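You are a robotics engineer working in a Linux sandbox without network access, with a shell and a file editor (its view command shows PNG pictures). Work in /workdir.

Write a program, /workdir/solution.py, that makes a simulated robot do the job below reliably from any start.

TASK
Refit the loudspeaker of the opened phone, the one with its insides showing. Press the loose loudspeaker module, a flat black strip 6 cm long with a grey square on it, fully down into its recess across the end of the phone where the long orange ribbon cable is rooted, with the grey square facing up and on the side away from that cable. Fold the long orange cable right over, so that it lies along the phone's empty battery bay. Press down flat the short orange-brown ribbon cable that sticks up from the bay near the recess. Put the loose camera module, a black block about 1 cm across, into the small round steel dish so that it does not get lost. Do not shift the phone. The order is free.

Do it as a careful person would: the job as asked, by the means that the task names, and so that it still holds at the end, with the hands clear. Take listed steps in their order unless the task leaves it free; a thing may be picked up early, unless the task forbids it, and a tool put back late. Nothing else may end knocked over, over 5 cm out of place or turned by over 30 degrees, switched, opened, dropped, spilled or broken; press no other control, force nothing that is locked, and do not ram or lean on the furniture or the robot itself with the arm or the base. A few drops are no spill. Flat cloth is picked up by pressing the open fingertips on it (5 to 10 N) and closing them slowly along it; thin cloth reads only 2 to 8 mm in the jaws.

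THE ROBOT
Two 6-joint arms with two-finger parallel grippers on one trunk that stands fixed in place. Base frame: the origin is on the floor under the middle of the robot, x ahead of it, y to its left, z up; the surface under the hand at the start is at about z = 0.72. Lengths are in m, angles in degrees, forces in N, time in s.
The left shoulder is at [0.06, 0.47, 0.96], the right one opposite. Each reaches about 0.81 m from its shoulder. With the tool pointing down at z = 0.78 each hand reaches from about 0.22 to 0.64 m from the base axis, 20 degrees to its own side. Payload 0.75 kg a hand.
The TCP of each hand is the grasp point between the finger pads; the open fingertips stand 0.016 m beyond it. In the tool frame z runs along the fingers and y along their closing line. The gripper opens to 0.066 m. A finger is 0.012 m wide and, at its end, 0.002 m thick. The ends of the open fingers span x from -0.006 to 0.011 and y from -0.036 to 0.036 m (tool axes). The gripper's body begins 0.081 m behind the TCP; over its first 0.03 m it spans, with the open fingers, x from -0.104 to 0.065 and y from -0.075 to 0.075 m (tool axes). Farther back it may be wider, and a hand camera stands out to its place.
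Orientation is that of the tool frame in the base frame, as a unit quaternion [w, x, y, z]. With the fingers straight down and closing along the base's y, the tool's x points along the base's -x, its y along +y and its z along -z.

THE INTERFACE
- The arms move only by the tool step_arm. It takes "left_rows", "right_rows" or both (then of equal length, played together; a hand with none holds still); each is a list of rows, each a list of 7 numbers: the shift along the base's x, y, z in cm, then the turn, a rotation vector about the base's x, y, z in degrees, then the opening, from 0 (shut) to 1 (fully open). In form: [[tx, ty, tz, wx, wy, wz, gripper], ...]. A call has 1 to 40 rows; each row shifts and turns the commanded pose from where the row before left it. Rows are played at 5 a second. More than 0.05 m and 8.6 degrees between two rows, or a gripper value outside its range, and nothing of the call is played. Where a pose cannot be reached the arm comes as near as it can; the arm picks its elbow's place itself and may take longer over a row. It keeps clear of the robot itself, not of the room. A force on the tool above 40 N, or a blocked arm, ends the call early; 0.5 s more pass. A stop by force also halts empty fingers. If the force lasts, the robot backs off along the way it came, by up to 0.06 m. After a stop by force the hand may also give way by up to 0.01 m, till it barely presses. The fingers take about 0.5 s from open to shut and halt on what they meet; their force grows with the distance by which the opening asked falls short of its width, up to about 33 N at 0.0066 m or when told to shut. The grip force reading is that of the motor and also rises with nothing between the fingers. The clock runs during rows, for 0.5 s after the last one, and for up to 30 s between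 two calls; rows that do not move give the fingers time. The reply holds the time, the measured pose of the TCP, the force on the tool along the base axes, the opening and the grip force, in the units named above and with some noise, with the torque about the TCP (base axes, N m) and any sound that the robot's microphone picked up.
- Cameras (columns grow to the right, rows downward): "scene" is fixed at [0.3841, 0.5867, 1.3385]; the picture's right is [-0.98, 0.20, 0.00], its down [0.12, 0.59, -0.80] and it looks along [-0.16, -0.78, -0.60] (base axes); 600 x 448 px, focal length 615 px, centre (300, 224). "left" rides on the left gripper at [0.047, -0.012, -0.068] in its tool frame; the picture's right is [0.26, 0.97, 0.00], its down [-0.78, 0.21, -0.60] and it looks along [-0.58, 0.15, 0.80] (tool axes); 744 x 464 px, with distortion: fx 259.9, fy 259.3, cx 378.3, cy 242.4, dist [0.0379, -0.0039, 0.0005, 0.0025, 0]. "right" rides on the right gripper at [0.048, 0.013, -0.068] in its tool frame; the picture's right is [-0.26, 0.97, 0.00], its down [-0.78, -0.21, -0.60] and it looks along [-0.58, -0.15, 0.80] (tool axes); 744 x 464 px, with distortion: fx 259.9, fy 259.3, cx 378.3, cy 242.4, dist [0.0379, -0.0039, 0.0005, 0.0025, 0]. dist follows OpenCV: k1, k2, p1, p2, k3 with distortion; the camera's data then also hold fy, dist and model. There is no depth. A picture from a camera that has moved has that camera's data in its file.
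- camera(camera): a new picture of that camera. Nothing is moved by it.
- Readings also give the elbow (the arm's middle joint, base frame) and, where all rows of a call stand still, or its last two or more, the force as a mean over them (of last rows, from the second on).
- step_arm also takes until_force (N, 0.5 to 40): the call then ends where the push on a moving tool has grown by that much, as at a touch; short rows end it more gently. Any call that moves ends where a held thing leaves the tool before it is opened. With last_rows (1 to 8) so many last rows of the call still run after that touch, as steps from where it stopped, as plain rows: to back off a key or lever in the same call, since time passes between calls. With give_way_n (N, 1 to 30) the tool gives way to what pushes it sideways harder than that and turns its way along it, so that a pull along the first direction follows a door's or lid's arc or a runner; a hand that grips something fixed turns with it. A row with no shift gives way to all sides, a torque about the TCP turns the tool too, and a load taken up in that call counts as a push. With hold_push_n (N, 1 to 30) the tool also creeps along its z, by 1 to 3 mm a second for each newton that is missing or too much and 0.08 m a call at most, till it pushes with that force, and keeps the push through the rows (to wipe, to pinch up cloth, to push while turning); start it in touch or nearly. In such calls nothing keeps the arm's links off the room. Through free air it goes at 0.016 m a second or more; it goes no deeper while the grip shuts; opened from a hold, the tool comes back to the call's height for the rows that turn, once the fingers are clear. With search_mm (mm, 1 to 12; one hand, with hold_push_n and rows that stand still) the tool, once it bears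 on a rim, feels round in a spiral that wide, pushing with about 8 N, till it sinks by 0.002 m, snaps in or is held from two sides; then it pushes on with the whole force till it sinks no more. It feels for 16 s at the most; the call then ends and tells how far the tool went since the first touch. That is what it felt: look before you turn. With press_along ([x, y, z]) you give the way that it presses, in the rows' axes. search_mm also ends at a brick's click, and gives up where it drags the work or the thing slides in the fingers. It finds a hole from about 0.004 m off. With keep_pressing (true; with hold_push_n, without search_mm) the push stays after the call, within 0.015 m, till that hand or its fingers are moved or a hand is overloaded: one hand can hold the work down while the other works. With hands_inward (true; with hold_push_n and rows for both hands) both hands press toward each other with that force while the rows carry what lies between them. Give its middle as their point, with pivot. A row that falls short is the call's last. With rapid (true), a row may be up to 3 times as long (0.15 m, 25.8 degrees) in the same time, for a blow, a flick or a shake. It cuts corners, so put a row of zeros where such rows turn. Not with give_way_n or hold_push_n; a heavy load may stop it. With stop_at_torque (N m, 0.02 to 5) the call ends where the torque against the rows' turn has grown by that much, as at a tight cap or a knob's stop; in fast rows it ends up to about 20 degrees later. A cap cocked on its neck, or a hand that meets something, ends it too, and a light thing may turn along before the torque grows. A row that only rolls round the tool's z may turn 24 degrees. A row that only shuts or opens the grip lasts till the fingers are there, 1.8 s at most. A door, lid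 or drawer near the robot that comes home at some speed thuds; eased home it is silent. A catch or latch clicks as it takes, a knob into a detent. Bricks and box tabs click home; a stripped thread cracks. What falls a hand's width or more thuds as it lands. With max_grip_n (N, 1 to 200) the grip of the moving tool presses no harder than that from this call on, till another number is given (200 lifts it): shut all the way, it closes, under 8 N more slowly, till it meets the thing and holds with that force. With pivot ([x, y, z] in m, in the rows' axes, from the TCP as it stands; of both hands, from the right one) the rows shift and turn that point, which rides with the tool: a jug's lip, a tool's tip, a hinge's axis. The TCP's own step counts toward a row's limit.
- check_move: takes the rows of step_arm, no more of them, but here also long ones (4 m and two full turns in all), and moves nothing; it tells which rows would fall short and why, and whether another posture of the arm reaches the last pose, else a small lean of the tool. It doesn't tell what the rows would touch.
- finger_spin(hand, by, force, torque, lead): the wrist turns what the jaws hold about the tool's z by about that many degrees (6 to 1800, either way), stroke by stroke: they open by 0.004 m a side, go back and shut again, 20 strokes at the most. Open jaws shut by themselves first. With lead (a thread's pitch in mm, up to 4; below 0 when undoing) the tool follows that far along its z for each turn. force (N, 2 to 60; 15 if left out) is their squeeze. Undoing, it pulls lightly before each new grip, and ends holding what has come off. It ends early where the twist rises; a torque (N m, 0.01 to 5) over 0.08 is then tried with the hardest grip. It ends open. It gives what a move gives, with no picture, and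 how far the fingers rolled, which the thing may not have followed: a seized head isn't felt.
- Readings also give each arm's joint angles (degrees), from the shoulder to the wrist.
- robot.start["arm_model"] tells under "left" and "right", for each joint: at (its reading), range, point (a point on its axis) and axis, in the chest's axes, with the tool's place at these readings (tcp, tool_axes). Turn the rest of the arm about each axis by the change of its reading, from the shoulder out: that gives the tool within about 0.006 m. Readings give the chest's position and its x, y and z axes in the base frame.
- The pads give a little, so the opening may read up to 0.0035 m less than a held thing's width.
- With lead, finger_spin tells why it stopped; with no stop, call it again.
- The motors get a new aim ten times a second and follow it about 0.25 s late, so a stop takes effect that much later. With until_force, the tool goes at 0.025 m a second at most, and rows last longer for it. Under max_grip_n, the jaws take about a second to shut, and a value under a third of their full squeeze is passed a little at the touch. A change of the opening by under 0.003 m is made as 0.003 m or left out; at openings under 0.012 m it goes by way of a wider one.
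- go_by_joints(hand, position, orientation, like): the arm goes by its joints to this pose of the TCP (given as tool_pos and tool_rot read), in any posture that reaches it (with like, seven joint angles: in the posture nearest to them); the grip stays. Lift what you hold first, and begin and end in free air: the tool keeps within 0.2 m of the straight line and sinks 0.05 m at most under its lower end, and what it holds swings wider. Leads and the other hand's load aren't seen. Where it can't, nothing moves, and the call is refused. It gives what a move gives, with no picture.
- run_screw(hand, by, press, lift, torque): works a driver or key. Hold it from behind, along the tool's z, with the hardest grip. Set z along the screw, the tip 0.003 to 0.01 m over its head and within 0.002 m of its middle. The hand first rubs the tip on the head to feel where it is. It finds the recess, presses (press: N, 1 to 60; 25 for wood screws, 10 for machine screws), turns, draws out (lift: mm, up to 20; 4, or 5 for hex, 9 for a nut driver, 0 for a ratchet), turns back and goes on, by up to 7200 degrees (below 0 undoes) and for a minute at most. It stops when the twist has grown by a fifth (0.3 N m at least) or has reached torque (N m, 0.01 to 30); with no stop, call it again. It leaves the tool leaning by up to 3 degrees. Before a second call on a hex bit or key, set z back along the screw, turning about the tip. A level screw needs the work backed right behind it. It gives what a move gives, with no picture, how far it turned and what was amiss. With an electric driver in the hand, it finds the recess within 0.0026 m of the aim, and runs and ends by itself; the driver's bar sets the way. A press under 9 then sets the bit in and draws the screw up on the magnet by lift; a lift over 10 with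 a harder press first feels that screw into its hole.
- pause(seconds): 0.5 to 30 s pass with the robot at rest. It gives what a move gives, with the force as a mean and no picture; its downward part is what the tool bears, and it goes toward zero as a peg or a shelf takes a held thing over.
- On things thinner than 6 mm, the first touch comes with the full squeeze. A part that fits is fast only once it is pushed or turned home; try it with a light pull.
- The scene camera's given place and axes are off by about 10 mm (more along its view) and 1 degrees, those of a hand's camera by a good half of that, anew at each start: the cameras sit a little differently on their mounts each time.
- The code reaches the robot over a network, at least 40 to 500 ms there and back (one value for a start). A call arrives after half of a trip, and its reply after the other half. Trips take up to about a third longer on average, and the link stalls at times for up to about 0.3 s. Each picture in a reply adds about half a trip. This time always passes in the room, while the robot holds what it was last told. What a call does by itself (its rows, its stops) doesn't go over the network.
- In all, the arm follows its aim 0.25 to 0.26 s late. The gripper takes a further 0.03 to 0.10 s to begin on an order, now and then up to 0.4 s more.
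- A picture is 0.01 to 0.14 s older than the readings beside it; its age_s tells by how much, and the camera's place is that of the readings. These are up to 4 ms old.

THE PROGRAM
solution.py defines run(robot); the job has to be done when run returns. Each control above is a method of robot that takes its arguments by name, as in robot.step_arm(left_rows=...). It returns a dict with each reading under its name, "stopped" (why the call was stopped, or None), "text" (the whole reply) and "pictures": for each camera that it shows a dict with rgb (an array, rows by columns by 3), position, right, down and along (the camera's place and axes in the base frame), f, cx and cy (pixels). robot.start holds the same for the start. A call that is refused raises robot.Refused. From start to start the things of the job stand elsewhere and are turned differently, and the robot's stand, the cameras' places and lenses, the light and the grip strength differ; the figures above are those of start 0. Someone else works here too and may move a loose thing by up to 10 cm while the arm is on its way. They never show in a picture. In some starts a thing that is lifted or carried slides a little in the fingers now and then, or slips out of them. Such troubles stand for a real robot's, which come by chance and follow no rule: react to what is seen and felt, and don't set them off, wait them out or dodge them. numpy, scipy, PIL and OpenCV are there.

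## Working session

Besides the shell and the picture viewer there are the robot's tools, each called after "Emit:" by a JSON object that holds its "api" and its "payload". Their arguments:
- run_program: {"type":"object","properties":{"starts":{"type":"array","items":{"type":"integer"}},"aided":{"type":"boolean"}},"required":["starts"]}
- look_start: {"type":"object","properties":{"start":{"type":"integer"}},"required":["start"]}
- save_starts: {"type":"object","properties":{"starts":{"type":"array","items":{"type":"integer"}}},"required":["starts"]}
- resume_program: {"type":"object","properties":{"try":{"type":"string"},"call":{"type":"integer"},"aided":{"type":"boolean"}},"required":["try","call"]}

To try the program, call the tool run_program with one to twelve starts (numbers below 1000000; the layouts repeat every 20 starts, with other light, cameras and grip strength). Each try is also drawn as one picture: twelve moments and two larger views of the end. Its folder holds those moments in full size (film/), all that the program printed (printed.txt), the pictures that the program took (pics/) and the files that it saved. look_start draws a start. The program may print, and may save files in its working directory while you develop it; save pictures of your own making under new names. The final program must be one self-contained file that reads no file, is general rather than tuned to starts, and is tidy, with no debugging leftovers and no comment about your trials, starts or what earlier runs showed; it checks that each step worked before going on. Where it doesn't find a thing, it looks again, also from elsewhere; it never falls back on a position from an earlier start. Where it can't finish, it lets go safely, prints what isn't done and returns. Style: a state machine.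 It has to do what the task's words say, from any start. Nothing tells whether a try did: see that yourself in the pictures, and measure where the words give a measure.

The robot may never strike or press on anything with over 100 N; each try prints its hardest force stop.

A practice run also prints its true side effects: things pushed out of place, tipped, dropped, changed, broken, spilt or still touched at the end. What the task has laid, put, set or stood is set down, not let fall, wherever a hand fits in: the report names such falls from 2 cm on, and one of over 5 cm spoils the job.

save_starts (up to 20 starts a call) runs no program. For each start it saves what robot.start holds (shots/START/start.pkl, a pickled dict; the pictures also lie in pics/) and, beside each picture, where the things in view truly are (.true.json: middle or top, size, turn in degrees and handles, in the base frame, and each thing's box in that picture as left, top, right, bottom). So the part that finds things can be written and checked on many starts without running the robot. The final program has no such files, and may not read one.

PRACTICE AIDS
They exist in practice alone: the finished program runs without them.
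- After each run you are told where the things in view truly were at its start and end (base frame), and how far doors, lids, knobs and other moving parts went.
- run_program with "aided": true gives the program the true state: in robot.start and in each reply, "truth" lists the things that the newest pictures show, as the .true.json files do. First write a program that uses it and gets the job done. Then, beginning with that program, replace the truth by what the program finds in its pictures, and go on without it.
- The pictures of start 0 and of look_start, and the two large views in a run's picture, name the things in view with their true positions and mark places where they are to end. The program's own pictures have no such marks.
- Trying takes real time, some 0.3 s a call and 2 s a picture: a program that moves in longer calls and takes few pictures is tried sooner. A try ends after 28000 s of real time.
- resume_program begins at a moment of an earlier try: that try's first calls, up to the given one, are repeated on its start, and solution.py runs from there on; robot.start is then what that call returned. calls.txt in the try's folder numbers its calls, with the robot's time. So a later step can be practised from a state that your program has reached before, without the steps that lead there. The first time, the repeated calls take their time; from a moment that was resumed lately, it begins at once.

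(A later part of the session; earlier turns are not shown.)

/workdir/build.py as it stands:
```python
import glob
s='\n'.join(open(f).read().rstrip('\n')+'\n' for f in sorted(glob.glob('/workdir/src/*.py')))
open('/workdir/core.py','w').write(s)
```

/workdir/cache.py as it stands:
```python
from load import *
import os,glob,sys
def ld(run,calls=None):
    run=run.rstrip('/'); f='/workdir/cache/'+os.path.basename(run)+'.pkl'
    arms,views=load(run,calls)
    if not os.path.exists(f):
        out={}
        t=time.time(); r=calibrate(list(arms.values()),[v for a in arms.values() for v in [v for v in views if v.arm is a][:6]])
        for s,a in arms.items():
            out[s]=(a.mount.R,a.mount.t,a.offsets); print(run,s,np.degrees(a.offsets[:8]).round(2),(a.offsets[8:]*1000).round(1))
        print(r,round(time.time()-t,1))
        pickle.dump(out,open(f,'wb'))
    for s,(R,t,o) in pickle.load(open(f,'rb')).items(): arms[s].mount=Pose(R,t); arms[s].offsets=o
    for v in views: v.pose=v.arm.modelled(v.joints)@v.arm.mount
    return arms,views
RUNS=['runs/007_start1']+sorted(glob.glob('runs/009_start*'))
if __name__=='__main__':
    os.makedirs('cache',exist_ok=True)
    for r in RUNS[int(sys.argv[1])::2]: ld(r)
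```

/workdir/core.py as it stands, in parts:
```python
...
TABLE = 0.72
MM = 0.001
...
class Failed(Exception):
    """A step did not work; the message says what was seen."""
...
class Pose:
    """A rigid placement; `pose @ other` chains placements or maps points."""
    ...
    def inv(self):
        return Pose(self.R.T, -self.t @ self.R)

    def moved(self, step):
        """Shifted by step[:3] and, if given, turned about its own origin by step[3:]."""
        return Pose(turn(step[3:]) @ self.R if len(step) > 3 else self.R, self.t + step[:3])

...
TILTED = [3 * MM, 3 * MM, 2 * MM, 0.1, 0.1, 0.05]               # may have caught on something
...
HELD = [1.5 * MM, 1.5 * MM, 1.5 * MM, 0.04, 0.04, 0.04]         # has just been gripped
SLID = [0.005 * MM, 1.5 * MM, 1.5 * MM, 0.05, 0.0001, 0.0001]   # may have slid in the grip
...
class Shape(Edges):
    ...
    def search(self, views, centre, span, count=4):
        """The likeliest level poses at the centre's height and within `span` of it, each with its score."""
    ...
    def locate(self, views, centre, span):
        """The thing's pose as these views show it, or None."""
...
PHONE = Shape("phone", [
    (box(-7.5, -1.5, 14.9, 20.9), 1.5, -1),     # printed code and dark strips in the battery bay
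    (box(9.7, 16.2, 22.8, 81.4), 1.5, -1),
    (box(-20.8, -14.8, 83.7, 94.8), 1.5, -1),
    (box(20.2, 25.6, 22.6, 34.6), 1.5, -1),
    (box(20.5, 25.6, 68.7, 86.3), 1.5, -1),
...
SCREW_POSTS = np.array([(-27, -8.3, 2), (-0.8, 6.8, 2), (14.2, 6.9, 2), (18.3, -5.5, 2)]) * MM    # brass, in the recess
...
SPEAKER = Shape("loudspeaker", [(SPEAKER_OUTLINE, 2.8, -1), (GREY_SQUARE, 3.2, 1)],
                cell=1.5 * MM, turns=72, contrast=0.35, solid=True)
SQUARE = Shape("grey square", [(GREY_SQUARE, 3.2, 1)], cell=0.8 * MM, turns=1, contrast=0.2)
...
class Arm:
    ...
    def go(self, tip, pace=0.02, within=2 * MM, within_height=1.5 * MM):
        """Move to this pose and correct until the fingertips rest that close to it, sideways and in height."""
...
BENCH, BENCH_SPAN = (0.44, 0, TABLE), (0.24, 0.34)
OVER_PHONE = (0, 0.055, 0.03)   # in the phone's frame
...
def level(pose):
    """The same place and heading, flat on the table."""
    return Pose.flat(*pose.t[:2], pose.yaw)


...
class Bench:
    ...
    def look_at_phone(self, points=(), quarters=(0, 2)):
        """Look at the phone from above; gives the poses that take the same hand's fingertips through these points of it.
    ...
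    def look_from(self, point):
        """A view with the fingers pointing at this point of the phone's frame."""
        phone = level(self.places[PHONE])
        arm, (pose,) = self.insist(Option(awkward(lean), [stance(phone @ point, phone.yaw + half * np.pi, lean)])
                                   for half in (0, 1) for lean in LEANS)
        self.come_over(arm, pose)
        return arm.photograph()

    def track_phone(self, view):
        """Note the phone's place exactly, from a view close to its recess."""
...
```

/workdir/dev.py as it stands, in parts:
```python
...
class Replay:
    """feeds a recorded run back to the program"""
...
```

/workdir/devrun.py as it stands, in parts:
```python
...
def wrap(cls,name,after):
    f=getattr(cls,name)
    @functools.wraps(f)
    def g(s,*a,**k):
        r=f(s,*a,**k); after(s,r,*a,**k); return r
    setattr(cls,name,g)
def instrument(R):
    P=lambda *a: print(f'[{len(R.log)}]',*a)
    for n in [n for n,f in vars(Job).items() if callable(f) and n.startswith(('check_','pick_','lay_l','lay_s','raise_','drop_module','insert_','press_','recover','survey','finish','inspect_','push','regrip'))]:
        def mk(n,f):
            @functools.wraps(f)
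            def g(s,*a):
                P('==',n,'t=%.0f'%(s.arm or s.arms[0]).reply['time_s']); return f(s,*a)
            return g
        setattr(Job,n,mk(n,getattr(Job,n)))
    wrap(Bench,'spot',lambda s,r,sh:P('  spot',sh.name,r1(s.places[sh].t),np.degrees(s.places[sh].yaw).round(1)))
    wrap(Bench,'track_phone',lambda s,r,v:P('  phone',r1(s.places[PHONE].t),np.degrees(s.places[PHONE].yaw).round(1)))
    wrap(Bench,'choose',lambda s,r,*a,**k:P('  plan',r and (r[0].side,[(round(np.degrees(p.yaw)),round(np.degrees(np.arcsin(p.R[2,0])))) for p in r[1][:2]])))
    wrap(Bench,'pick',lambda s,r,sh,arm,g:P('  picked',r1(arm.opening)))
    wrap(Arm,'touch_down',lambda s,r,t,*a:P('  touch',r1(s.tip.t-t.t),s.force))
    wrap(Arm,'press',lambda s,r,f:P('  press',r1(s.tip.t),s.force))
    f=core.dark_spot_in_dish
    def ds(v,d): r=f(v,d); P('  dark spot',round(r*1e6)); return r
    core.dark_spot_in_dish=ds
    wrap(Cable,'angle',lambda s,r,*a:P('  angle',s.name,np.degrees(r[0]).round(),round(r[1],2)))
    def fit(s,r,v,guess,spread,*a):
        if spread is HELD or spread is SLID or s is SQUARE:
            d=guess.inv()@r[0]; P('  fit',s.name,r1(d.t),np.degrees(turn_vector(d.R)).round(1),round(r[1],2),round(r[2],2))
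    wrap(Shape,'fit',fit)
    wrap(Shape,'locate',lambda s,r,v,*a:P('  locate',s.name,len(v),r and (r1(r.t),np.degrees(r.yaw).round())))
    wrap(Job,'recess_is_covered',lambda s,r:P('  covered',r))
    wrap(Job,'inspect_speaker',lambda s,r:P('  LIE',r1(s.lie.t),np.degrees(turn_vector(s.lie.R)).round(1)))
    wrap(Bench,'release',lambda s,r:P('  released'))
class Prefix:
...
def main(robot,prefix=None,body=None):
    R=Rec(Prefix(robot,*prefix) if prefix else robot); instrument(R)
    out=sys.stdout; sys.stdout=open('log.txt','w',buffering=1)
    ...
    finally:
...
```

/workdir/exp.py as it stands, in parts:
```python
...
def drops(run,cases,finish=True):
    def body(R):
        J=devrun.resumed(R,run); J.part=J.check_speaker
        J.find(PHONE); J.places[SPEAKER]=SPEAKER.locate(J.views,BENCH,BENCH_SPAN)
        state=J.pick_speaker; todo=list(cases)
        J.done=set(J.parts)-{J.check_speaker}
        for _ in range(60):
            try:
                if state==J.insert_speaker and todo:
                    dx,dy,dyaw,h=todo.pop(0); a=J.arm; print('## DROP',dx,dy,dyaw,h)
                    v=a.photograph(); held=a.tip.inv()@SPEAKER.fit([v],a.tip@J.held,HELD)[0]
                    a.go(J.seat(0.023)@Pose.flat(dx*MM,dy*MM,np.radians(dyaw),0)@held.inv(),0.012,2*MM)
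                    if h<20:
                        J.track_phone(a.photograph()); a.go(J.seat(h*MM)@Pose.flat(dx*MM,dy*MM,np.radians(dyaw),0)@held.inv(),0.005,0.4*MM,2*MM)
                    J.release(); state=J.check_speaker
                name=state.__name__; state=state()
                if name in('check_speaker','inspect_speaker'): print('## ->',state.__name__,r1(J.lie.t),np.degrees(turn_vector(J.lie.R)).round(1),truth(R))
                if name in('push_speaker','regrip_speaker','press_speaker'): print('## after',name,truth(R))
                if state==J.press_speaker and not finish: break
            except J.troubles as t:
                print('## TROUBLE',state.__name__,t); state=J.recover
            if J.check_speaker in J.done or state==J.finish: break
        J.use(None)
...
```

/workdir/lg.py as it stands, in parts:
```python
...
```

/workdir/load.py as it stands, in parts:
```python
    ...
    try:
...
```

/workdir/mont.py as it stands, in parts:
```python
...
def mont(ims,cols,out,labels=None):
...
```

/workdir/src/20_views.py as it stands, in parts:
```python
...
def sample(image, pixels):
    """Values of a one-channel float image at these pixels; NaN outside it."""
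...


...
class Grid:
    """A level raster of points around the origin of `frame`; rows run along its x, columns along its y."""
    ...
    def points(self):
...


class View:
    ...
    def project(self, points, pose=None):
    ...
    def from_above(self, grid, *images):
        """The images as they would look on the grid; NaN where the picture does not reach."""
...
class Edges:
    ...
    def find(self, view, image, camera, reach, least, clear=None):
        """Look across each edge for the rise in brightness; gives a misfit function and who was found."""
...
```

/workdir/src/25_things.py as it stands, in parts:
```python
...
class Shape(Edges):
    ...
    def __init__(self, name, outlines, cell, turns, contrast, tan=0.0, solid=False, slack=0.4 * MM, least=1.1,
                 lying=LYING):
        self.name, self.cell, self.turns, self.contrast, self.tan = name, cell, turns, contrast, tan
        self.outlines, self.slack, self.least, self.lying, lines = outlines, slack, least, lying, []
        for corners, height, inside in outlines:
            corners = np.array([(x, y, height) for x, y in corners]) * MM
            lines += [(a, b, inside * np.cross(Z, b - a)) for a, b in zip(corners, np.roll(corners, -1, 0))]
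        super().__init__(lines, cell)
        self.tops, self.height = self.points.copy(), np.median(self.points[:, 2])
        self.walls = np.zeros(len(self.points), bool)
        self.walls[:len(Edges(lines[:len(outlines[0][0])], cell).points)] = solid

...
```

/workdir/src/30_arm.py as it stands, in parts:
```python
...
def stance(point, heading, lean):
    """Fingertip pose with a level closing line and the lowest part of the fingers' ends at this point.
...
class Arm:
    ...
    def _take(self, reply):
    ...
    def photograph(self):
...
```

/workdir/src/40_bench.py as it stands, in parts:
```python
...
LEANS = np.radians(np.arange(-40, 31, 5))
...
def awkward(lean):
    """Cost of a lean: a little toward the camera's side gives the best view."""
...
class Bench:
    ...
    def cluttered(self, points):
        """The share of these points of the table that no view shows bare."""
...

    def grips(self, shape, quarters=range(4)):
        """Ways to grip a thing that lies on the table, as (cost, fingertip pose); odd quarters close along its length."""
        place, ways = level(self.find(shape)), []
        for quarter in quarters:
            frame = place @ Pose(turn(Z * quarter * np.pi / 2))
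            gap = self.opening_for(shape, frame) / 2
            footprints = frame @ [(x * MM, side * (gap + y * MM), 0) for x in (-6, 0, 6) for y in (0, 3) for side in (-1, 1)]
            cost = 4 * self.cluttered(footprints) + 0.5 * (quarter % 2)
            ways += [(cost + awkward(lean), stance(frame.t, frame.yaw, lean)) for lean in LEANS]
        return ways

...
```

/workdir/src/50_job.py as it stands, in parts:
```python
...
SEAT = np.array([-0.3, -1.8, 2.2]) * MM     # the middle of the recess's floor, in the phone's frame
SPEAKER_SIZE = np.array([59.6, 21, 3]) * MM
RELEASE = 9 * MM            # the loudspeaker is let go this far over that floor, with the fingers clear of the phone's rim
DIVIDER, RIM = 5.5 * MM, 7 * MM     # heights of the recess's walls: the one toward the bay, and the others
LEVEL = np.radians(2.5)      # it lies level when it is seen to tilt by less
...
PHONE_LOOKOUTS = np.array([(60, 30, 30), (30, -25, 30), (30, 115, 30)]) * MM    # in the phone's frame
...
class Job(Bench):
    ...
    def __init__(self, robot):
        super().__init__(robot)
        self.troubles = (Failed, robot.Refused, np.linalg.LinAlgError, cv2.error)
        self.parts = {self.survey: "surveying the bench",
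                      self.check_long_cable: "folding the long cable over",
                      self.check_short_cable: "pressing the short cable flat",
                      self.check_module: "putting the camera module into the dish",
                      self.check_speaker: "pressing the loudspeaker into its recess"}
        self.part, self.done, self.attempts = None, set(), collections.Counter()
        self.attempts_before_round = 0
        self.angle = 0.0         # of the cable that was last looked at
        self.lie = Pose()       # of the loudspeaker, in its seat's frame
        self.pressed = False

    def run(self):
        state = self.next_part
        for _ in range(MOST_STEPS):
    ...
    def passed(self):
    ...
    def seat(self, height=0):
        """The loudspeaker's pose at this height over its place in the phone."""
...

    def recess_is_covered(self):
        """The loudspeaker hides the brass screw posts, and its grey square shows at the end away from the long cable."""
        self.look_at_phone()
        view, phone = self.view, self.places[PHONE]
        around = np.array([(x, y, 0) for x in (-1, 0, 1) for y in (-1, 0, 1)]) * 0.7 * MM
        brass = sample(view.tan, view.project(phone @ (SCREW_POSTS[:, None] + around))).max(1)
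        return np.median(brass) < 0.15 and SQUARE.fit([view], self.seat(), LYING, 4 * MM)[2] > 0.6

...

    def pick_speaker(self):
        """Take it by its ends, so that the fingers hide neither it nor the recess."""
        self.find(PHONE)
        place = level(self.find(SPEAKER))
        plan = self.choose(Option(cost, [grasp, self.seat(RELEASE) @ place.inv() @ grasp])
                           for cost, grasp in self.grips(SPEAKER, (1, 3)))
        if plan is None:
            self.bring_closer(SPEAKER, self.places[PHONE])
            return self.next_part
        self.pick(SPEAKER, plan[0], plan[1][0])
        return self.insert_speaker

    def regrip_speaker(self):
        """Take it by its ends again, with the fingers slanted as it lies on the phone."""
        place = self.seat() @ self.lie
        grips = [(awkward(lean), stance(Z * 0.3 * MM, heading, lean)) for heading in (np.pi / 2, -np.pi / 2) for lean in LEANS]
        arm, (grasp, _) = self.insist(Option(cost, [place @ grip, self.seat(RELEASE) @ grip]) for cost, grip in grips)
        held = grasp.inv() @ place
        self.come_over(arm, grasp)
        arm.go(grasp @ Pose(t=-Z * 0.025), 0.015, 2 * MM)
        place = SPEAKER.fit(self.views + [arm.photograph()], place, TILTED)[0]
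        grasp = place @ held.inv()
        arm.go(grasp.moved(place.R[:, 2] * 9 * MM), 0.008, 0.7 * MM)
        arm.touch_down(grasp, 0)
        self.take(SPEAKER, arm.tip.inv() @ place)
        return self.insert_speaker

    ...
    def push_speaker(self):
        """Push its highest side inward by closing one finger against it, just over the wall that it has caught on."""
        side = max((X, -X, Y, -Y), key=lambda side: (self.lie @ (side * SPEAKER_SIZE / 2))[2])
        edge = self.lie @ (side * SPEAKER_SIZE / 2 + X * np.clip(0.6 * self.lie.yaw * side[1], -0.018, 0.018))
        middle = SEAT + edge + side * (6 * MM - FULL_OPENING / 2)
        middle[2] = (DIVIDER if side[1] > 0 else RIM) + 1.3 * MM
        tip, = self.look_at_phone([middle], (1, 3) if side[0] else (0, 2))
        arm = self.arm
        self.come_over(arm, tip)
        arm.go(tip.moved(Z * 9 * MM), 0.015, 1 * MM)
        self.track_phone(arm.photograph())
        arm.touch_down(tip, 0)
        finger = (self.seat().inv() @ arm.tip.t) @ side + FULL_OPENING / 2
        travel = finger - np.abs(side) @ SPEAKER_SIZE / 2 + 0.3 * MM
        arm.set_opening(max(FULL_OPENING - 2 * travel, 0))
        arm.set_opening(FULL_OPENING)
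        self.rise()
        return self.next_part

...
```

```bash
cd /workdir && cat > t41.py <<'E'
from cache import *
from mont import mont
import exp,devrun
def top(v,ph,z=5*MM):
    g=Grid(Pose(level(ph).R,level(ph)@(0.012,0.012,z)),0.055,0.04,0.25*MM)
    im,=v.from_above(g,v.rgb); return np.clip(np.nan_to_num(im)/v.table_level*170,0,255).astype(np.uint8)[...,::-1].transpose(1,0,2)[::-1]
def resumed_views(run,base,calls):
    arms,views=ld('runs/'+base,[]); ph=PHONE.locate(views[:12],BENCH,BENCH_SPAN)
    R=Replay('runs/'+run); out={}
    for a in arms.values(): a.robot=R
    for n,(name,kw,r) in enumerate(R.rec):
        if name=='camera':
            if n+1 in calls: R.n=n; out[n+1]=arms[kw['camera']].photograph()
        else:
            for a in arms.values(): a._take(r)
    return ph,out
if __name__=='__main__':
    ph,V=resumed_views('025_start43','023_start43',{40,93,121,126,127,128})
    print(V.keys())
    ims=[top(v,ph) for v in V.values()]
    a,vs=ld('runs/023_start43',{155,146,153+2,135,137}); ims+=[top(v,ph) for v in vs[12:]][:2]
    mont(ims,3,'v/m.png')
E
python3 t41.py 2>&1 | tail -1
```

```text
dict_keys([40, 93, 121])
```

View /workdir/v/m.png

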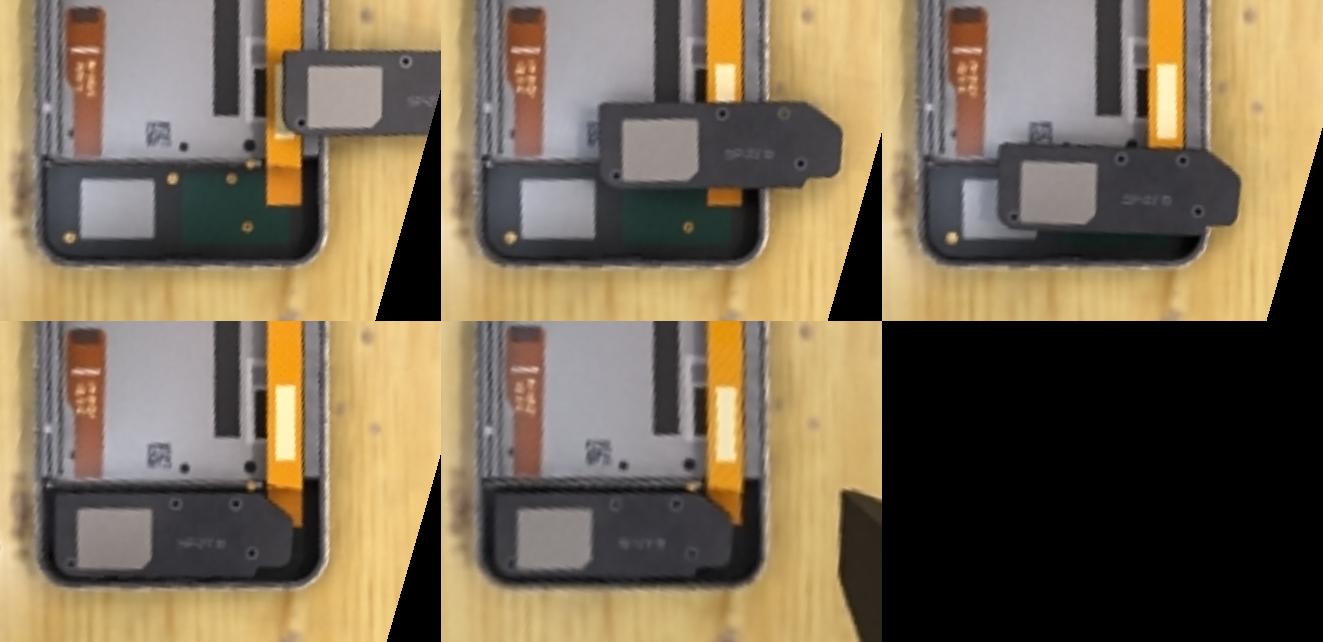

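```bash
cd /workdir && python3 - <<'E'
s=open('src/50_job.py').read()
a=s.index('    def recess_is_covered'); b=s.index('    def pick_speaker')
s=s[:a]+'''    def recess_is_empty(self):
        """The brass screw posts show on its floor."""
        self.look_at_phone()
        around = np.array([(x, y, 0) for x in (-1, 0, 1) for y in (-1, 0, 1)]) * 0.7 * MM
        posts = self.view.project(self.places[PHONE] @ (SCREW_POSTS[:, None] + around))
        return np.median(sample(self.view.tan, posts).max(1)) > 0.15

    def check_speaker(self):
        if self.places.get(SPEAKER) is not None:
            return self.pick_speaker
        return self.search_phone if self.recess_is_empty() else self.inspect_speaker

    def inspect_speaker(self):
        """Tell by a close look at its grey square whether it lies level in the recess or has caught on an edge."""
        above, = self.look_at_phone([SEAT + Z * 0.022], (1, 3))
        self.arm.go(above, 0.015, 3 * MM, 3 * MM)
        self.views = [self.arm.photograph()]
        self.track_phone(self.views[0])
        guesses = [self.seat().moved(np.array([x, y, 0]) * MM) for x in (0, -4, 4) for y in (0, -4, 4)]
        pose, _, agreeing = max((SQUARE.fit(self.views, guess, TILTED, 4 * MM) for guess in guesses), key=lambda fit: fit[2])
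        if agreeing < 0.85:
            return self.search_phone
        self.lie = self.seat().inv() @ pose
        if np.hypot(*self.lie.R[2, :2]) > LEVEL or self.lie.t[2] > 2.5 * MM or np.hypot(*self.lie.t[:2]) > 3 * MM:
            return self.right_speaker()
        return self.passed() if self.pressed else self.press_speaker

    def search_phone(self):
        """Look from several sides whether the loudspeaker has fallen onto the phone; if not, it is on the table."""
        self.views = [self.look_from(point) for point in (OVER_PHONE, *PHONE_LOOKOUTS)]
        guesses = SPEAKER.search(self.views, level(self.places[PHONE]) @ (0.01, 0.03, 4 * MM), (0.1, 0.12))
        guesses = [SPEAKER.fit(self.views, guess, TILTED, 3 * MM)[0] for guess, _ in guesses]
        pose, _, agreeing = max((SPEAKER.fit(self.views, guess, TILTED) for guess in guesses),
                                key=lambda fit: fit[2], default=(None, 0, 0))
        if agreeing < 0.57 or pose.t[2] < TABLE + 1.7 * MM:
            return self.pick_speaker
        self.lie = self.seat().inv() @ pose
        return self.right_speaker()

    def right_speaker(self):
        """The state that deals with a loudspeaker that lies askew: a grip needs room at both of its ends."""
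        self.pressed = False
        return self.regrip_speaker if abs(self.lie.t[0]) > 6 * MM else self.push_speaker

'''+s[b:]
s=s.replace('''        self.find(PHONE)
        place = level(self.find(SPEAKER))
''','''        self.pressed = False
        self.find(PHONE)
        place = level(self.find(SPEAKER))
''')
open('src/50_job.py','w').write(s)
s=open('devrun.py').read()
s=s.replace("wrap(Job,'recess_is_covered',lambda s,r:P('  covered',r))","wrap(Job,'recess_is_empty',lambda s,r:P('  empty',r))").replace("'push','regrip'))","'push','regrip','search_'))")
s=s.replace("if spread is HELD or spread is SLID or s is SQUARE:","if spread is HELD or spread is SLID or (s is SPEAKER and spread is TILTED and not a) or (s is SQUARE and r[2]>0.7):")
open('devrun.py','w').write(s)
s=open('exp.py').read()
s=s.replace("if name in('check_speaker','inspect_speaker')","if name in('search_phone','inspect_speaker')").replace("range(60)","range(12+6*len(cases))")
open('exp.py','w').write(s)
E
python3 build.py; cat > solution.py <<'E'
import sys; sys.path.insert(0,'/workdir')
import devrun,exp
def run(robot): devrun.main(robot,body=exp.drops('023_start43',[(17,10,0,25),(-20,4,3,25),(12,-8,-5,25),(8,1,0,25),(8,5,0,25),(3,4,0,25)],False))
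E
```

```text
(no output)
```

Emit:
{"api": "resume_program", "payload": {"try": "023_start43", "call": 104, "aided": true}}

```text
start 43: the program ran to its end; ended at 987 s after 323 calls; force stops 0; side effects: none; picture: runs/026_start43/film.png
truly, at the start (base frame, m): old loudspeaker module middle [0.487, -0.05, 0.722], turned -90.0 degrees; phone speaker seat top [0.342, -0.128, 0.722], turned -92.0 degrees; wide orange flat cable middle [0.375, -0.125, 0.742], turned to 60.0 degrees (shut 0.0, open 180.0); short brown flat cable middle [0.321, -0.102, 0.738], turned to 52.0 degrees (shut 0.0, open 100.0); front camera module middle [0.532, -0.003, 0.722], turned -30.0 degrees; steel screw dish middle [0.523, -0.245, 0.728], turned -177.0 degrees; wide cable plug middle [0.389, -0.162, 0.791], turned to -11.0 degrees (shut -25.0, open 1.0); wide cable middle middle [0.382, -0.142, 0.768], turned to -7.1 degrees (shut -25.0, open 1.0); old phone battery pull tab middle [0.436, -0.244, 0.722], turned to -9.0 degrees (shut -9.0, open 180.0); old phone battery middle [0.408, -0.216, 0.722], turned -136.0 degrees; old phone battery lead middle [0.43, -0.165, 0.723], turned to -0.1 degrees (shut -10.0, open 170.0); perforated tweezer leaf middle [0.341, 0.107, 0.726], turned to 1.7 degrees (shut 0.0, open 2.0); fine tweezers middle [0.343, 0.075, 0.724], turned 1.0 degrees; fine tweezer leaf middle [0.335, 0.068, 0.724], turned to 8.2 degrees (shut 0.0, open 8.0); precision screwdriver middle [0.389, 0.094, 0.726], turned -37.0 degrees; perforated tweezers middle [0.333, 0.112, 0.723], turned 147.0 degrees
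truly, at the end (base frame, m): old loudspeaker module middle [0.362, -0.127, 0.726], turned -87.0 degrees; phone speaker seat top [0.353, -0.128, 0.722], turned -87.0 degrees; wide orange flat cable middle [0.38, -0.097, 0.727], turned to 180.0 degrees (shut 0.0, open 180.0); short brown flat cable middle [0.33, -0.096, 0.723], turned to -0.0 degrees (shut 0.0, open 100.0); front camera module middle [0.523, -0.243, 0.726], turned -32.0 degrees; steel screw dish middle [0.523, -0.245, 0.728], turned -177.0 degrees; old blue toothbrush middle [0.347, 0.204, 0.727], turned -90.0 degrees; stickers box middle [0.523, 0.242, 0.754], turned -45.0 degrees; old phone battery pull tab middle [0.436, -0.244, 0.722], turned to -9.0 degrees (shut -9.0, open 180.0); brackets drawer middle [0.549, -0.433, 0.788], slid to 0.0 (shut 0.0, open 0.105); old phone battery middle [0.408, -0.216, 0.722], turned -136.0 degrees; amber heat tape roll middle [0.483, 0.208, 0.74], turned -90.0 degrees; clear parts tub middle [0.51, 0.198, 0.75], turned -46.0 degrees; blue solder wick spool middle [0.524, 0.242, 0.73], turned -90.0 degrees; wipes box middle [0.552, 0.205, 0.761], turned -47.0 degrees; solder paste box middle [0.478, 0.163, 0.738], turned -115.0 degrees
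truly, parts that move: wide orange flat cable turns from 0 (shut) to 180 (open) degrees: 60 at the start, 60 to 180 on the way, 180 at the end; short brown flat cable turns from 0 (shut) to 100 (open) degrees: 52 at the start, -0 to 52 on the way, -0 at the end; wide cable plug turns from -25 (shut) to 1 (open) degrees: -11 at the start, -11 to -3.3 on the way, -3.3 at the end; wide cable middle turns from -25 (shut) to 1 (open) degrees: -7.1 at the start, -7.1 to 1 on the way, 1 at the end; old phone battery pull tab turns from -9 (shut) to 180 (open) degrees: -9 at the start, -9 to -9 on the way, -9 at the end; old phone battery lead turns from -10 (shut) to 170 (open) degrees: -0.1 at the start, -0.1 to -0.1 on the way, -0.1 at the end; perforated tweezer leaf turns from 0 (shut) to 2 (open) degrees: 1.7 at the start, 1.7 to 1.7 on the way, 1.7 at the end; fine tweezer leaf turns from 0 (shut) to 8 (open) degrees: 8.2 at the start, 8.2 to 8.2 on the way, 8.2 at the end
```

```bash
cd /workdir && grep -v "^   \[call" runs/026_start43/log.txt | grep -E "##|touch|empty|fit loud.* 0\.[6-9][0-9]*$|Error" | cut -c1-170
```

```text
[38]   touch [ 1.1 -1.6 -0.1] [-1.  -1.7  8.1]
## DROP 17 10 0 25
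[49]   empty False
## -> search_phone [0. 0. 0.] [0. 0. 0.] TRUE [15.8  5.6  7. ] yaw -1.0 tilt 1 seat [0.342, -0.128, 0.722] -92.0
[62]   fit loudspeaker [0. 0. 0.] [-0.  0.  0.] 1.0 0.73
## -> regrip_speaker [15.7  5.3  4.9] [ 1.5 -1.8 -1.1] TRUE [15.8  5.6  7. ] yaw -1.0 tilt 1 seat [0.342, -0.128, 0.722] -92.0
[66]   fit loudspeaker [-0.1  0.1 -0.2] [ 0.4  0.2 -0.1] 1.0 0.73
[71]   touch [-0.7 -0.9  0.3] [-2.8 -2.1  5.9]
## after regrip_speaker TRUE [13.9  4.5 23. ] yaw -1.0 tilt 1 seat [0.342, -0.128, 0.722] -92.0
## DROP -20 4 3 25
[74]   fit loudspeaker [-0.7  0.5  0.8] [-1.5  0.1 -0. ] 0.88 0.77
[79]   empty True
## -> pick_speaker [15.7  5.3  4.9] [ 1.5 -1.8 -1.1] TRUE [-19.    0.3   7. ] yaw 5.0 tilt 2 seat [0.342, -0.128, 0.722] -92.0
## TROUBLE pick_speaker the loudspeaker is not to be seen
[107]   empty True
## -> pick_speaker [15.7  5.3  4.9] [ 1.5 -1.8 -1.1] TRUE [-19.    0.3   7. ] yaw 5.0 tilt 2 seat [0.342, -0.128, 0.722] -92.0
## TROUBLE pick_speaker the loudspeaker is not to be seen
[135]   empty True
## -> regrip_speaker [-19.9  -0.2   4.6] [ 2.1  2.7 -2.2] TRUE [-19.    0.3   7. ] yaw 5.0 tilt 2 seat [0.342, -0.128, 0.722] -92.0
[158]   touch [-1.3 -1.7 -0.2] [1.  3.1 4.6]
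## after regrip_speaker TRUE [-21.    0.3  25. ] yaw 4.0 tilt 2 seat [0.342, -0.128, 0.722] -92.0
## DROP 12 -8 -5 25
[161]   fit loudspeaker [-1.4  2.6  0.6] [-2.2 -0.6  6. ] 0.89 0.87
[166]   empty True
[174]   fit loudspeaker [ 0. -0.  0.] [-0.1  0.   0. ] 1.0 0.77
## -> regrip_speaker [14.  -7.6  5.8] [-17.3  -2.9  -5.8] TRUE [14.3 -8.5  7. ] yaw -6.0 tilt 18 seat [0.342, -0.128, 0.722] -92.0
[178]   fit loudspeaker [-0.  -0.   0.1] [-0. -0. -0.] 1.0 0.77
[185]   touch [-1.9 -1.8  0.3] [-0.3  0.7  4.8]
## after regrip_speaker TRUE [12.3 -8.6 23. ] yaw -5.0 tilt 17 seat [0.342, -0.128, 0.722] -92.0
## DROP 8 1 0 25
[188]   fit loudspeaker [-1.7  0.1 -0.3] [-0.   0.7  0.4] 0.88 0.75
[193]   empty False
## -> regrip_speaker [ 7.9 -0.1  1. ] [-0.1 -3.3 -0.1] TRUE [ 8.  -0.7  4. ] yaw 0.0 tilt 3 seat [0.342, -0.128, 0.722] -92.0
[208]   touch [-0.1 -2.4 -0.5] [-2.9 -3.4  4. ]
## TROUBLE regrip_speaker the loudspeaker is not in the fingers
## TROUBLE check_speaker the phone has been moved
[222]   empty False
## -> search_phone [ 7.9 -0.1  1. ] [-0.1 -3.3 -0.1] TRUE [9.  0.5 4. ] yaw 0.0 tilt 4 seat [0.353, -0.128, 0.722] -87.0
## -> pick_speaker [ 7.9 -0.1  1. ] [-0.1 -3.3 -0.1] TRUE [9.  0.5 4. ] yaw 0.0 tilt 4 seat [0.353, -0.128, 0.722] -87.0
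## TROUBLE pick_speaker the loudspeaker is not to be seen
[255]   empty False
## -> search_phone [ 7.9 -0.1  1. ] [-0.1 -3.3 -0.1] TRUE [9.  0.5 4. ] yaw 0.0 tilt 4 seat [0.353, -0.128, 0.722] -87.0
## -> pick_speaker [ 7.9 -0.1  1. ] [-0.1 -3.3 -0.1] TRUE [9.  0.5 4. ] yaw 0.0 tilt 4 seat [0.353, -0.128, 0.722] -87.0
## TROUBLE pick_speaker the loudspeaker is not to be seen
[289]   empty False
## -> search_phone [ 7.9 -0.1  1. ] [-0.1 -3.3 -0.1] TRUE [9.  0.5 4. ] yaw 0.0 tilt 4 seat [0.353, -0.128, 0.722] -87.0
## -> pick_speaker [ 7.9 -0.1  1. ] [-0.1 -3.3 -0.1] TRUE [9.  0.5 4. ] yaw 0.0 tilt 4 seat [0.353, -0.128, 0.722] -87.0
## TROUBLE pick_speaker the loudspeaker is not to be seen
[322]   empty False
```

```bash
cd /workdir && python3 lg.py 026_start43 203 212 | cut -c1-190; grep "truth" runs/026_start43/log.txt | awk -F'call ' '{split($2,a," "); if (a[1]>=205 && a[1]<=213) print}' | cut -c1-200; grep -E "^\[(19[3-9]|20[0-9])\]" runs/026_start43/log.txt | cut -c1-120; python3 - <<'E' 2>&1 | tail -1
from t41 import *
ph,V=resumed_views('026_start43','023_start43',set(range(193,206))|{79,166})
print(V.keys()); ims=[top(v,ph) for v in V.values()]
mont(ims,3,'v/m.png')
E
```

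```text
203 step_arm right 4 t 664.7 [ 351.2 -134.5  747.7] [52.2, 36.3, 0.0, 101.0, -11.1, 38.9, 151.8] [-5.1, -5.1, 3.9] 0.0661 0.0 
204 step_arm right 2 t 665.8 [ 351.4 -134.7  747.6] [52.1, 36.4, 0.0, 101.0, -11.1, 38.9, 151.8] [-2.0, -1.0, 5.2] 0.0661 0.1 
205 step_arm right 2 t 667.0 [ 352.6 -135.6  747.2] [52.1, 36.4, 0.0, 101.1, -11.8, 38.8, 152.5] [1.1, 0.0, 4.2] 0.0661 0.0 
206 step_arm right 2 t 668.1 [ 352.3 -135.9  746.4] [52.1, 36.6, 0.0, 101.1, -11.8, 38.7, 152.5] [0.3, 0.1, 4.3] 0.0661 0.0 
207 step_arm right 2 t 669.3 [ 352.2 -135.9  746. ] [52.1, 36.6, 0.0, 101.1, -11.8, 38.7, 152.5] [2.2, 0.9, 5.2] 0.0661 0.1 
208 step_arm right 2 t 670.5 [ 351.4 -137.   744.8] [52.2, 36.7, 0.0, 101.1, -11.8, 38.8, 152.5] [-2.9, -3.4, 4.0] 0.0661 0.0 
209 step_arm right 3 t 674.1 [ 350.6 -136.8  743.9] [52.2, 36.8, 0.0, 101.1, -11.6, 38.9, 152.2] [-2.8, -4.4, 2.7] 0.0 5.3 
210 step_arm right 3 t 675.5 [ 350.6 -136.8  743.8] [52.2, 36.8, 0.0, 101.1, -11.6, 38.9, 152.2] [-2.4, -3.2, 4.0] 0.0 5.2 
211 step_arm right 14 t 679.1 [ 334.  -136.8  859.3] [54.0, 21.6, 0.0, 100.7, -9.0, 54.8, 150.2] [0.1, -0.3, -5.1] 0.0 5.7 
212 step_arm right 23 t 684.5 [ 360.7 -328.5 1020.6] [25.6, -4.0, 0.0, 102.2, -0.6, 82.7, 26.9] [3.4, 2.4, 0.0] 0.0 5.7 
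   [call 209 truth] spk=(0.362, -0.127, 0.726, -87.0, 4) seat=(0.353, -0.128, 0.722, -87.0, None)
[193]   spot phone [ 346.7 -123.9  719.3] -1.4
[193]   empty False
[193] == inspect_speaker t=640
[193]   plan ('right', [(89, 5), (89, 5)])
[195]   spot phone [ 346.2 -124.1  719.2] -1.4
[197]   phone [ 346.4 -123.1  720. ] -1.3
[197]   fit grey square [ 3.9 -0.2  1. ] [-0.1 -3.3 -0.1] 1.0 0.99
[197]   fit grey square [3.8 3.8 1. ] [-0.2 -3.2 -0.1] 1.0 0.99
[197]   fit grey square [ 5.8  6.4 24.7] [ 3.2  8.9 -3.3] 1.0 0.81
[197]   LIE [ 7.9 -0.1  1. ] [-0.1 -3.3 -0.1]
[197] == regrip_speaker t=652
[197]   plan ('right', [(89, 5), (89, 5)])
[201]   fit loudspeaker [1.1 1.2 5.5] [-4.2 -5.7  0.9] 0.98 0.5
[208]   touch [-0.1 -2.4 -0.5] [-2.9 -3.4  4. ]
[209] == recover t=674
dict_keys([79, 166, 193, 195, 197, 201])
```

View /workdir/v/m.png

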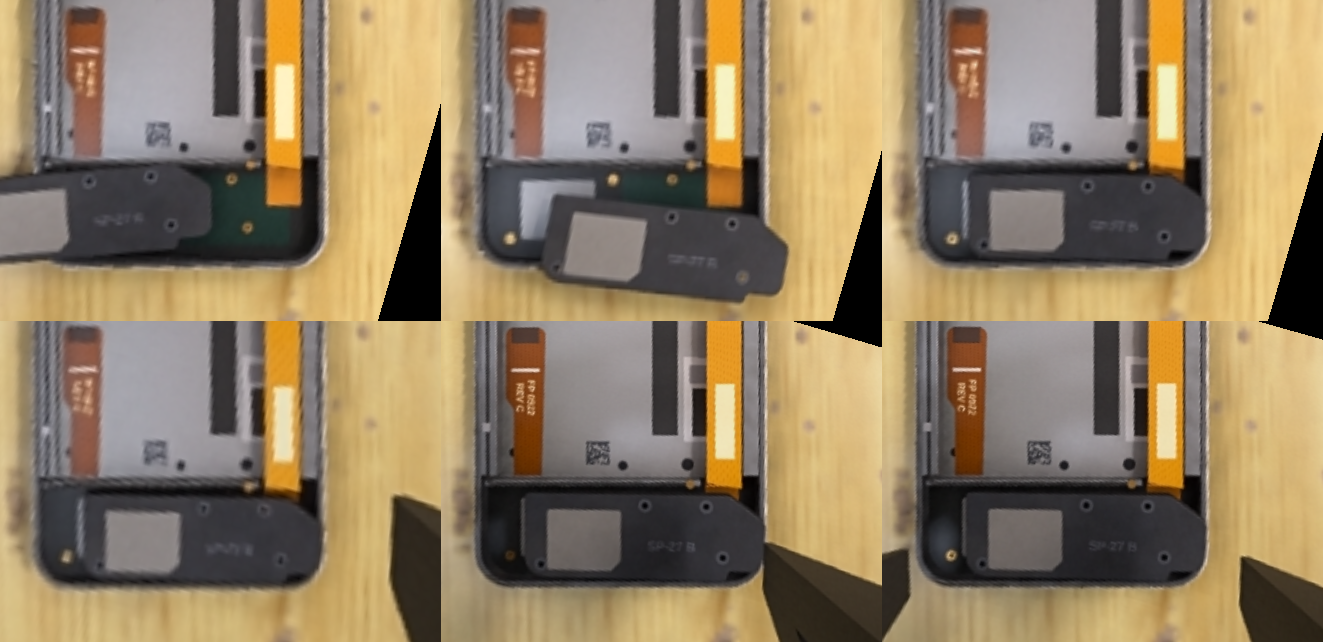

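```bash
cd /workdir && python3 - <<'E'
s=open('src/50_job.py').read()
a=s.index('    def check_speaker'); b=s.index('    def pick_speaker')
s=s[:a]+'''    def check_speaker(self):
        if self.places.get(SPEAKER) is not None:
            return self.pick_speaker
        self.lie = IN_PLACE
        return self.search_phone if self.recess_is_empty() else self.inspect_speaker

    def search_phone(self):
        """Look from several sides whether the loudspeaker has fallen onto the phone; if not, it is on the table."""
        views = [self.look_from(point) for point in (OVER_PHONE, *PHONE_LOOKOUTS)]
        guesses = SPEAKER.search(views, self.seat(2 * MM) @ (0.01, 0.03, 0), (0.1, 0.12), 6)
        for pose, _, agreeing in sorted((SQUARE.fit(views, guess, TILTED, 3 * MM) for guess, _ in guesses), key=lambda fit: -fit[2]):
            self.lie = self.seat().inv() @ pose
            is_plate = np.hypot(*(self.lie @ SQUARE.middle - SQUARE.middle)[:2]) < 3 * MM   # a look-alike on the recess's floor
            over_phone = (np.abs(self.lie @ SPEAKER.tops - PHONE_MIDDLE) < PHONE_SIZE / 2)[:, :2].all(1).any()
            if agreeing > 0.75 and over_phone and not is_plate:
                return self.inspect_speaker
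        return self.pick_speaker

    def inspect_speaker(self):
        """Tell by a close look at its grey square whether it lies level in the recess or has caught on something."""
        above, = self.look_at_phone([SEAT + self.lie.t + Z * 0.022], (1, 3))
        self.arm.go(above, 0.015, 3 * MM, 3 * MM)
        view = self.arm.photograph()
        self.track_phone(view)
        guesses = [(self.seat() @ self.lie).moved(np.array([x, y, 0]) * MM) for x in (0, -4, 4) for y in (0, -4, 4)]
        pose, _, agreeing = max((SQUARE.fit([view], guess, TILTED, 4 * MM) for guess in guesses), key=lambda fit: fit[2])
        if agreeing < 0.85:
            if self.lie is IN_PLACE:
                return self.search_phone
            raise Failed("the loudspeaker is not clear in the picture")
        self.lie = self.seat().inv() @ pose
        if np.hypot(*self.lie.R[2, :2]) < LEVEL and np.linalg.norm(self.lie.t) < 3 * MM:
            return self.passed() if self.pressed else self.press_speaker
        self.pressed = False
        return self.regrip_speaker if abs(self.lie.t[0]) > 0.01 or abs(self.lie.t[1]) > 0.018 else self.push_speaker

'''+s[b:]
s=s.replace('''        place = SPEAKER.fit(self.views + [arm.photograph()], place, TILTED)[0]
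        grasp = place @ held.inv()
''','''        place, _, agreeing = SQUARE.fit([arm.photograph()], place, TILTED)
        if agreeing < 0.85:
            raise Failed("the loudspeaker is not clear in the picture")
        grasp = place @ held.inv()
''').replace('stance(Z * 0.3 * MM, heading, lean)','stance(Z * 0.8 * MM, heading, lean)')
s=s.replace('DIVIDER, RIM = 5.5 * MM, 7 * MM ','DIVIDER, RIM = 6.2 * MM, 7 * MM ').replace('RIM) + 1.3 * MM','RIM) + 1.4 * MM')
s=s.replace('''SPEAKER_SIZE =''','''IN_PLACE = Pose()                           # the loudspeaker's pose in the frame of that seat
PHONE_MIDDLE, PHONE_SIZE = np.array([(1.5, 62, 0), (74, 151, 7)]) * MM
SPEAKER_SIZE =''',1).replace("self.lie = Pose()       #","self.lie = IN_PLACE     #")
s=s.replace("for cost, grasp in self.grips(SPEAKER, (1, 3)))","for cost, grasp in self.grips(SPEAKER, (1, 3), 0.3))")
open('src/50_job.py','w').write(s)
s=open('src/25_things.py').read()
s=s.replace("self.tops, self.height = self.points.copy(), np.median(self.points[:, 2])","self.tops, self.middle, self.height = self.points.copy(), self.points.mean(0), np.median(self.points[:, 2])")
open('src/25_things.py','w').write(s)
s=open('src/40_bench.py').read()
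s=s.replace('''    def grips(self, shape, quarters=range(4)):''','''    def grips(self, shape, quarters=range(4), most_clutter=1):''')
s=s.replace('''            cost = 4 * self.cluttered(footprints) + 0.5 * (quarter % 2)
            ways += [(cost + awkward(lean), stance(frame.t, frame.yaw, lean)) for lean in LEANS]
''','''            clutter = self.cluttered(footprints)
            if clutter <= most_clutter:
                ways += [(4 * clutter + 0.5 * (quarter % 2) + awkward(lean), stance(frame.t, frame.yaw, lean)) for lean in LEANS]
''')
open('src/40_bench.py','w').write(s)
s=open('devrun.py').read()
s=s.replace("(s is SQUARE and r[2]>0.7)","(s is SQUARE and (len(v)>1 or r[2]>0.85))")
s=s.replace("    wrap(Bench,'release'","    wrap(Bench,'cluttered',lambda s,r,p:np.ndim(r) or P('  clutter',round(r,2)))\n    wrap(Bench,'release'")
open('devrun.py','w').write(s)
E
python3 build.py; cat > solution.py <<'E'
import sys; sys.path.insert(0,'/workdir')
import devrun,exp
def run(robot): devrun.main(robot,body=exp.drops('023_start43',[(70,38,0,25),(-20,4,3,25),(50,28,0,25),(13,6,0,25),(12,-8,-5,25),(8,2,0,25)],False))
E
```

```text
(no output)
```

Emit:
{"api": "resume_program", "payload": {"try": "023_start43", "call": 104, "aided": true}}

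```text
start 43: the program ran to its end; ended at 659 s after 206 calls; force stops 0; side effects: phone was dropped, not set down; picture: runs/027_start43/film.png
truly, at the start (base frame, m): old loudspeaker module middle [0.487, -0.05, 0.722], turned -90.0 degrees; phone speaker seat top [0.342, -0.128, 0.722], turned -92.0 degrees; wide orange flat cable middle [0.375, -0.125, 0.742], turned to 60.0 degrees (shut 0.0, open 180.0); short brown flat cable middle [0.321, -0.102, 0.738], turned to 52.0 degrees (shut 0.0, open 100.0); front camera module middle [0.532, -0.003, 0.722], turned -30.0 degrees; steel screw dish middle [0.523, -0.245, 0.728], turned -177.0 degrees; wide cable plug middle [0.389, -0.162, 0.791], turned to -11.0 degrees (shut -25.0, open 1.0); wide cable middle middle [0.382, -0.142, 0.768], turned to -7.1 degrees (shut -25.0, open 1.0); old phone battery pull tab middle [0.436, -0.244, 0.722], turned to -9.0 degrees (shut -9.0, open 180.0); old phone battery middle [0.408, -0.216, 0.722], turned -136.0 degrees; old phone battery lead middle [0.43, -0.165, 0.723], turned to -0.1 degrees (shut -10.0, open 170.0); perforated tweezer leaf middle [0.341, 0.107, 0.726], turned to 1.7 degrees (shut 0.0, open 2.0); fine tweezers middle [0.343, 0.075, 0.724], turned 1.0 degrees; fine tweezer leaf middle [0.335, 0.068, 0.724], turned to 8.2 degrees (shut 0.0, open 8.0); precision screwdriver middle [0.389, 0.094, 0.726], turned -37.0 degrees; perforated tweezers middle [0.333, 0.112, 0.723], turned 147.0 degrees
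truly, at the end (base frame, m): old loudspeaker module middle [0.431, -0.091, 0.722], turned -94.0 degrees; phone speaker seat top [0.376, -0.074, 0.722], turned 0.0 degrees; wide orange flat cable middle [0.346, -0.046, 0.727], turned to 180.0 degrees (shut 0.0, open 180.0); short brown flat cable middle [0.343, -0.096, 0.723], turned to -0.0 degrees (shut 0.0, open 100.0); front camera module middle [0.523, -0.243, 0.726], turned -32.0 degrees; steel screw dish middle [0.523, -0.245, 0.728], turned -177.0 degrees; old blue toothbrush middle [0.347, 0.204, 0.727], turned -90.0 degrees; old phone battery pull tab middle [0.436, -0.244, 0.722], turned to -9.0 degrees (shut -9.0, open 180.0); brackets drawer middle [0.549, -0.433, 0.788], slid to 0.0 (shut 0.0, open 0.105); stickers box middle [0.523, 0.242, 0.754], turned -45.0 degrees; old phone battery middle [0.408, -0.216, 0.722], turned -136.0 degrees; amber heat tape roll middle [0.483, 0.208, 0.74], turned -90.0 degrees; clear parts tub middle [0.51, 0.198, 0.75], turned -46.0 degrees; blue solder wick spool middle [0.524, 0.242, 0.73], turned -90.0 degrees; wipes box middle [0.552, 0.205, 0.761], turned -47.0 degrees; solder paste box middle [0.478, 0.163, 0.738], turned -115.0 degrees
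truly, parts that move: wide orange flat cable turns from 0 (shut) to 180 (open) degrees: 60 at the start, 60 to 180 on the way, 180 at the end; short brown flat cable turns from 0 (shut) to 100 (open) degrees: 52 at the start, -0 to 52 on the way, -0 at the end; wide cable plug turns from -25 (shut) to 1 (open) degrees: -11 at the start, -11 to -2.5 on the way, -2.8 at the end; wide cable middle turns from -25 (shut) to 1 (open) degrees: -7.1 at the start, -7.1 to 1 on the way, 0.8 at the end; old phone battery pull tab turns from -9 (shut) to 180 (open) degrees: -9 at the start, -9 to -9 on the way, -9 at the end; old phone battery lead turns from -10 (shut) to 170 (open) degrees: -0.1 at the start, -0.5 to -0.1 on the way, -0.5 at the end; perforated tweezer leaf turns from 0 (shut) to 2 (open) degrees: 1.7 at the start, 1.7 to 1.7 on the way, 1.7 at the end; fine tweezer leaf turns from 0 (shut) to 8 (open) degrees: 8.2 at the start, 8.2 to 8.2 on the way, 8.2 at the end
```

```bash
cd /workdir && grep -v "^   \[call" runs/027_start43/log.txt | grep -E "##|touch|clutter|fit loud|Error" | cut -c1-170
```

```text
[11]   clutter 0.0
[11]   clutter 0.0
[23]   touch [-0.4 -1.7 -0.2] [6.4 5.  8.9]
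## DROP 70 38 0 25
[26]   fit loudspeaker [-0.1  0.8  0. ] [-0.4 -0.  -0.1] 0.88 1.0
## -> inspect_speaker [41.4 39.3 -0.6] [  2.5  -1.2 177.4] TRUE [70.7 39.5  0. ] yaw -2.0 tilt 0 seat [0.342, -0.128, 0.722] -92.0
## -> regrip_speaker [41.9 39.1 -1.8] [  1.6  -0.1 177.3] TRUE [70.7 39.5  0. ] yaw -2.0 tilt 0 seat [0.342, -0.128, 0.722] -92.0
[53]   touch [1.  0.4 2.8] [-0.8  1.6  6.9]
## after regrip_speaker TRUE [ 69.9  41.7 -19. ] yaw 4.0 tilt 0 seat [0.353, -0.128, 0.741] -93.0
## DROP -20 4 3 25
[56]   fit loudspeaker [2.2 2.  0.8] [-2.3  2.7  2.3] 0.62 0.3
## TROUBLE check_speaker the phone has been moved
## -> inspect_speaker [-46.3   3.   -2.1] [-0.3 -0.2 -0. ] TRUE [-75.  -0.  -1.] yaw -179.0 tilt 0 seat [0.35, -0.09, 0.723] 90.0
## -> regrip_speaker [-47.3   2.8  -3.2] [ 0.1 -0.1  1.1] TRUE [-75.  -0.  -1.] yaw -179.0 tilt 0 seat [0.35, -0.09, 0.723] 90.0
[94]   touch [0.2 1.5 3.2] [-5.5 -5.8  7.3]
## TROUBLE regrip_speaker the loudspeaker is not in the fingers
## TROUBLE check_speaker the phone is not where it was
## TROUBLE search_phone the place is out of reach
## TROUBLE search_phone the place is out of reach
## TROUBLE search_phone the place is out of reach
## TROUBLE search_phone the place is out of reach
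## TROUBLE search_phone the place is out of reach
## TROUBLE search_phone the place is out of reach
```

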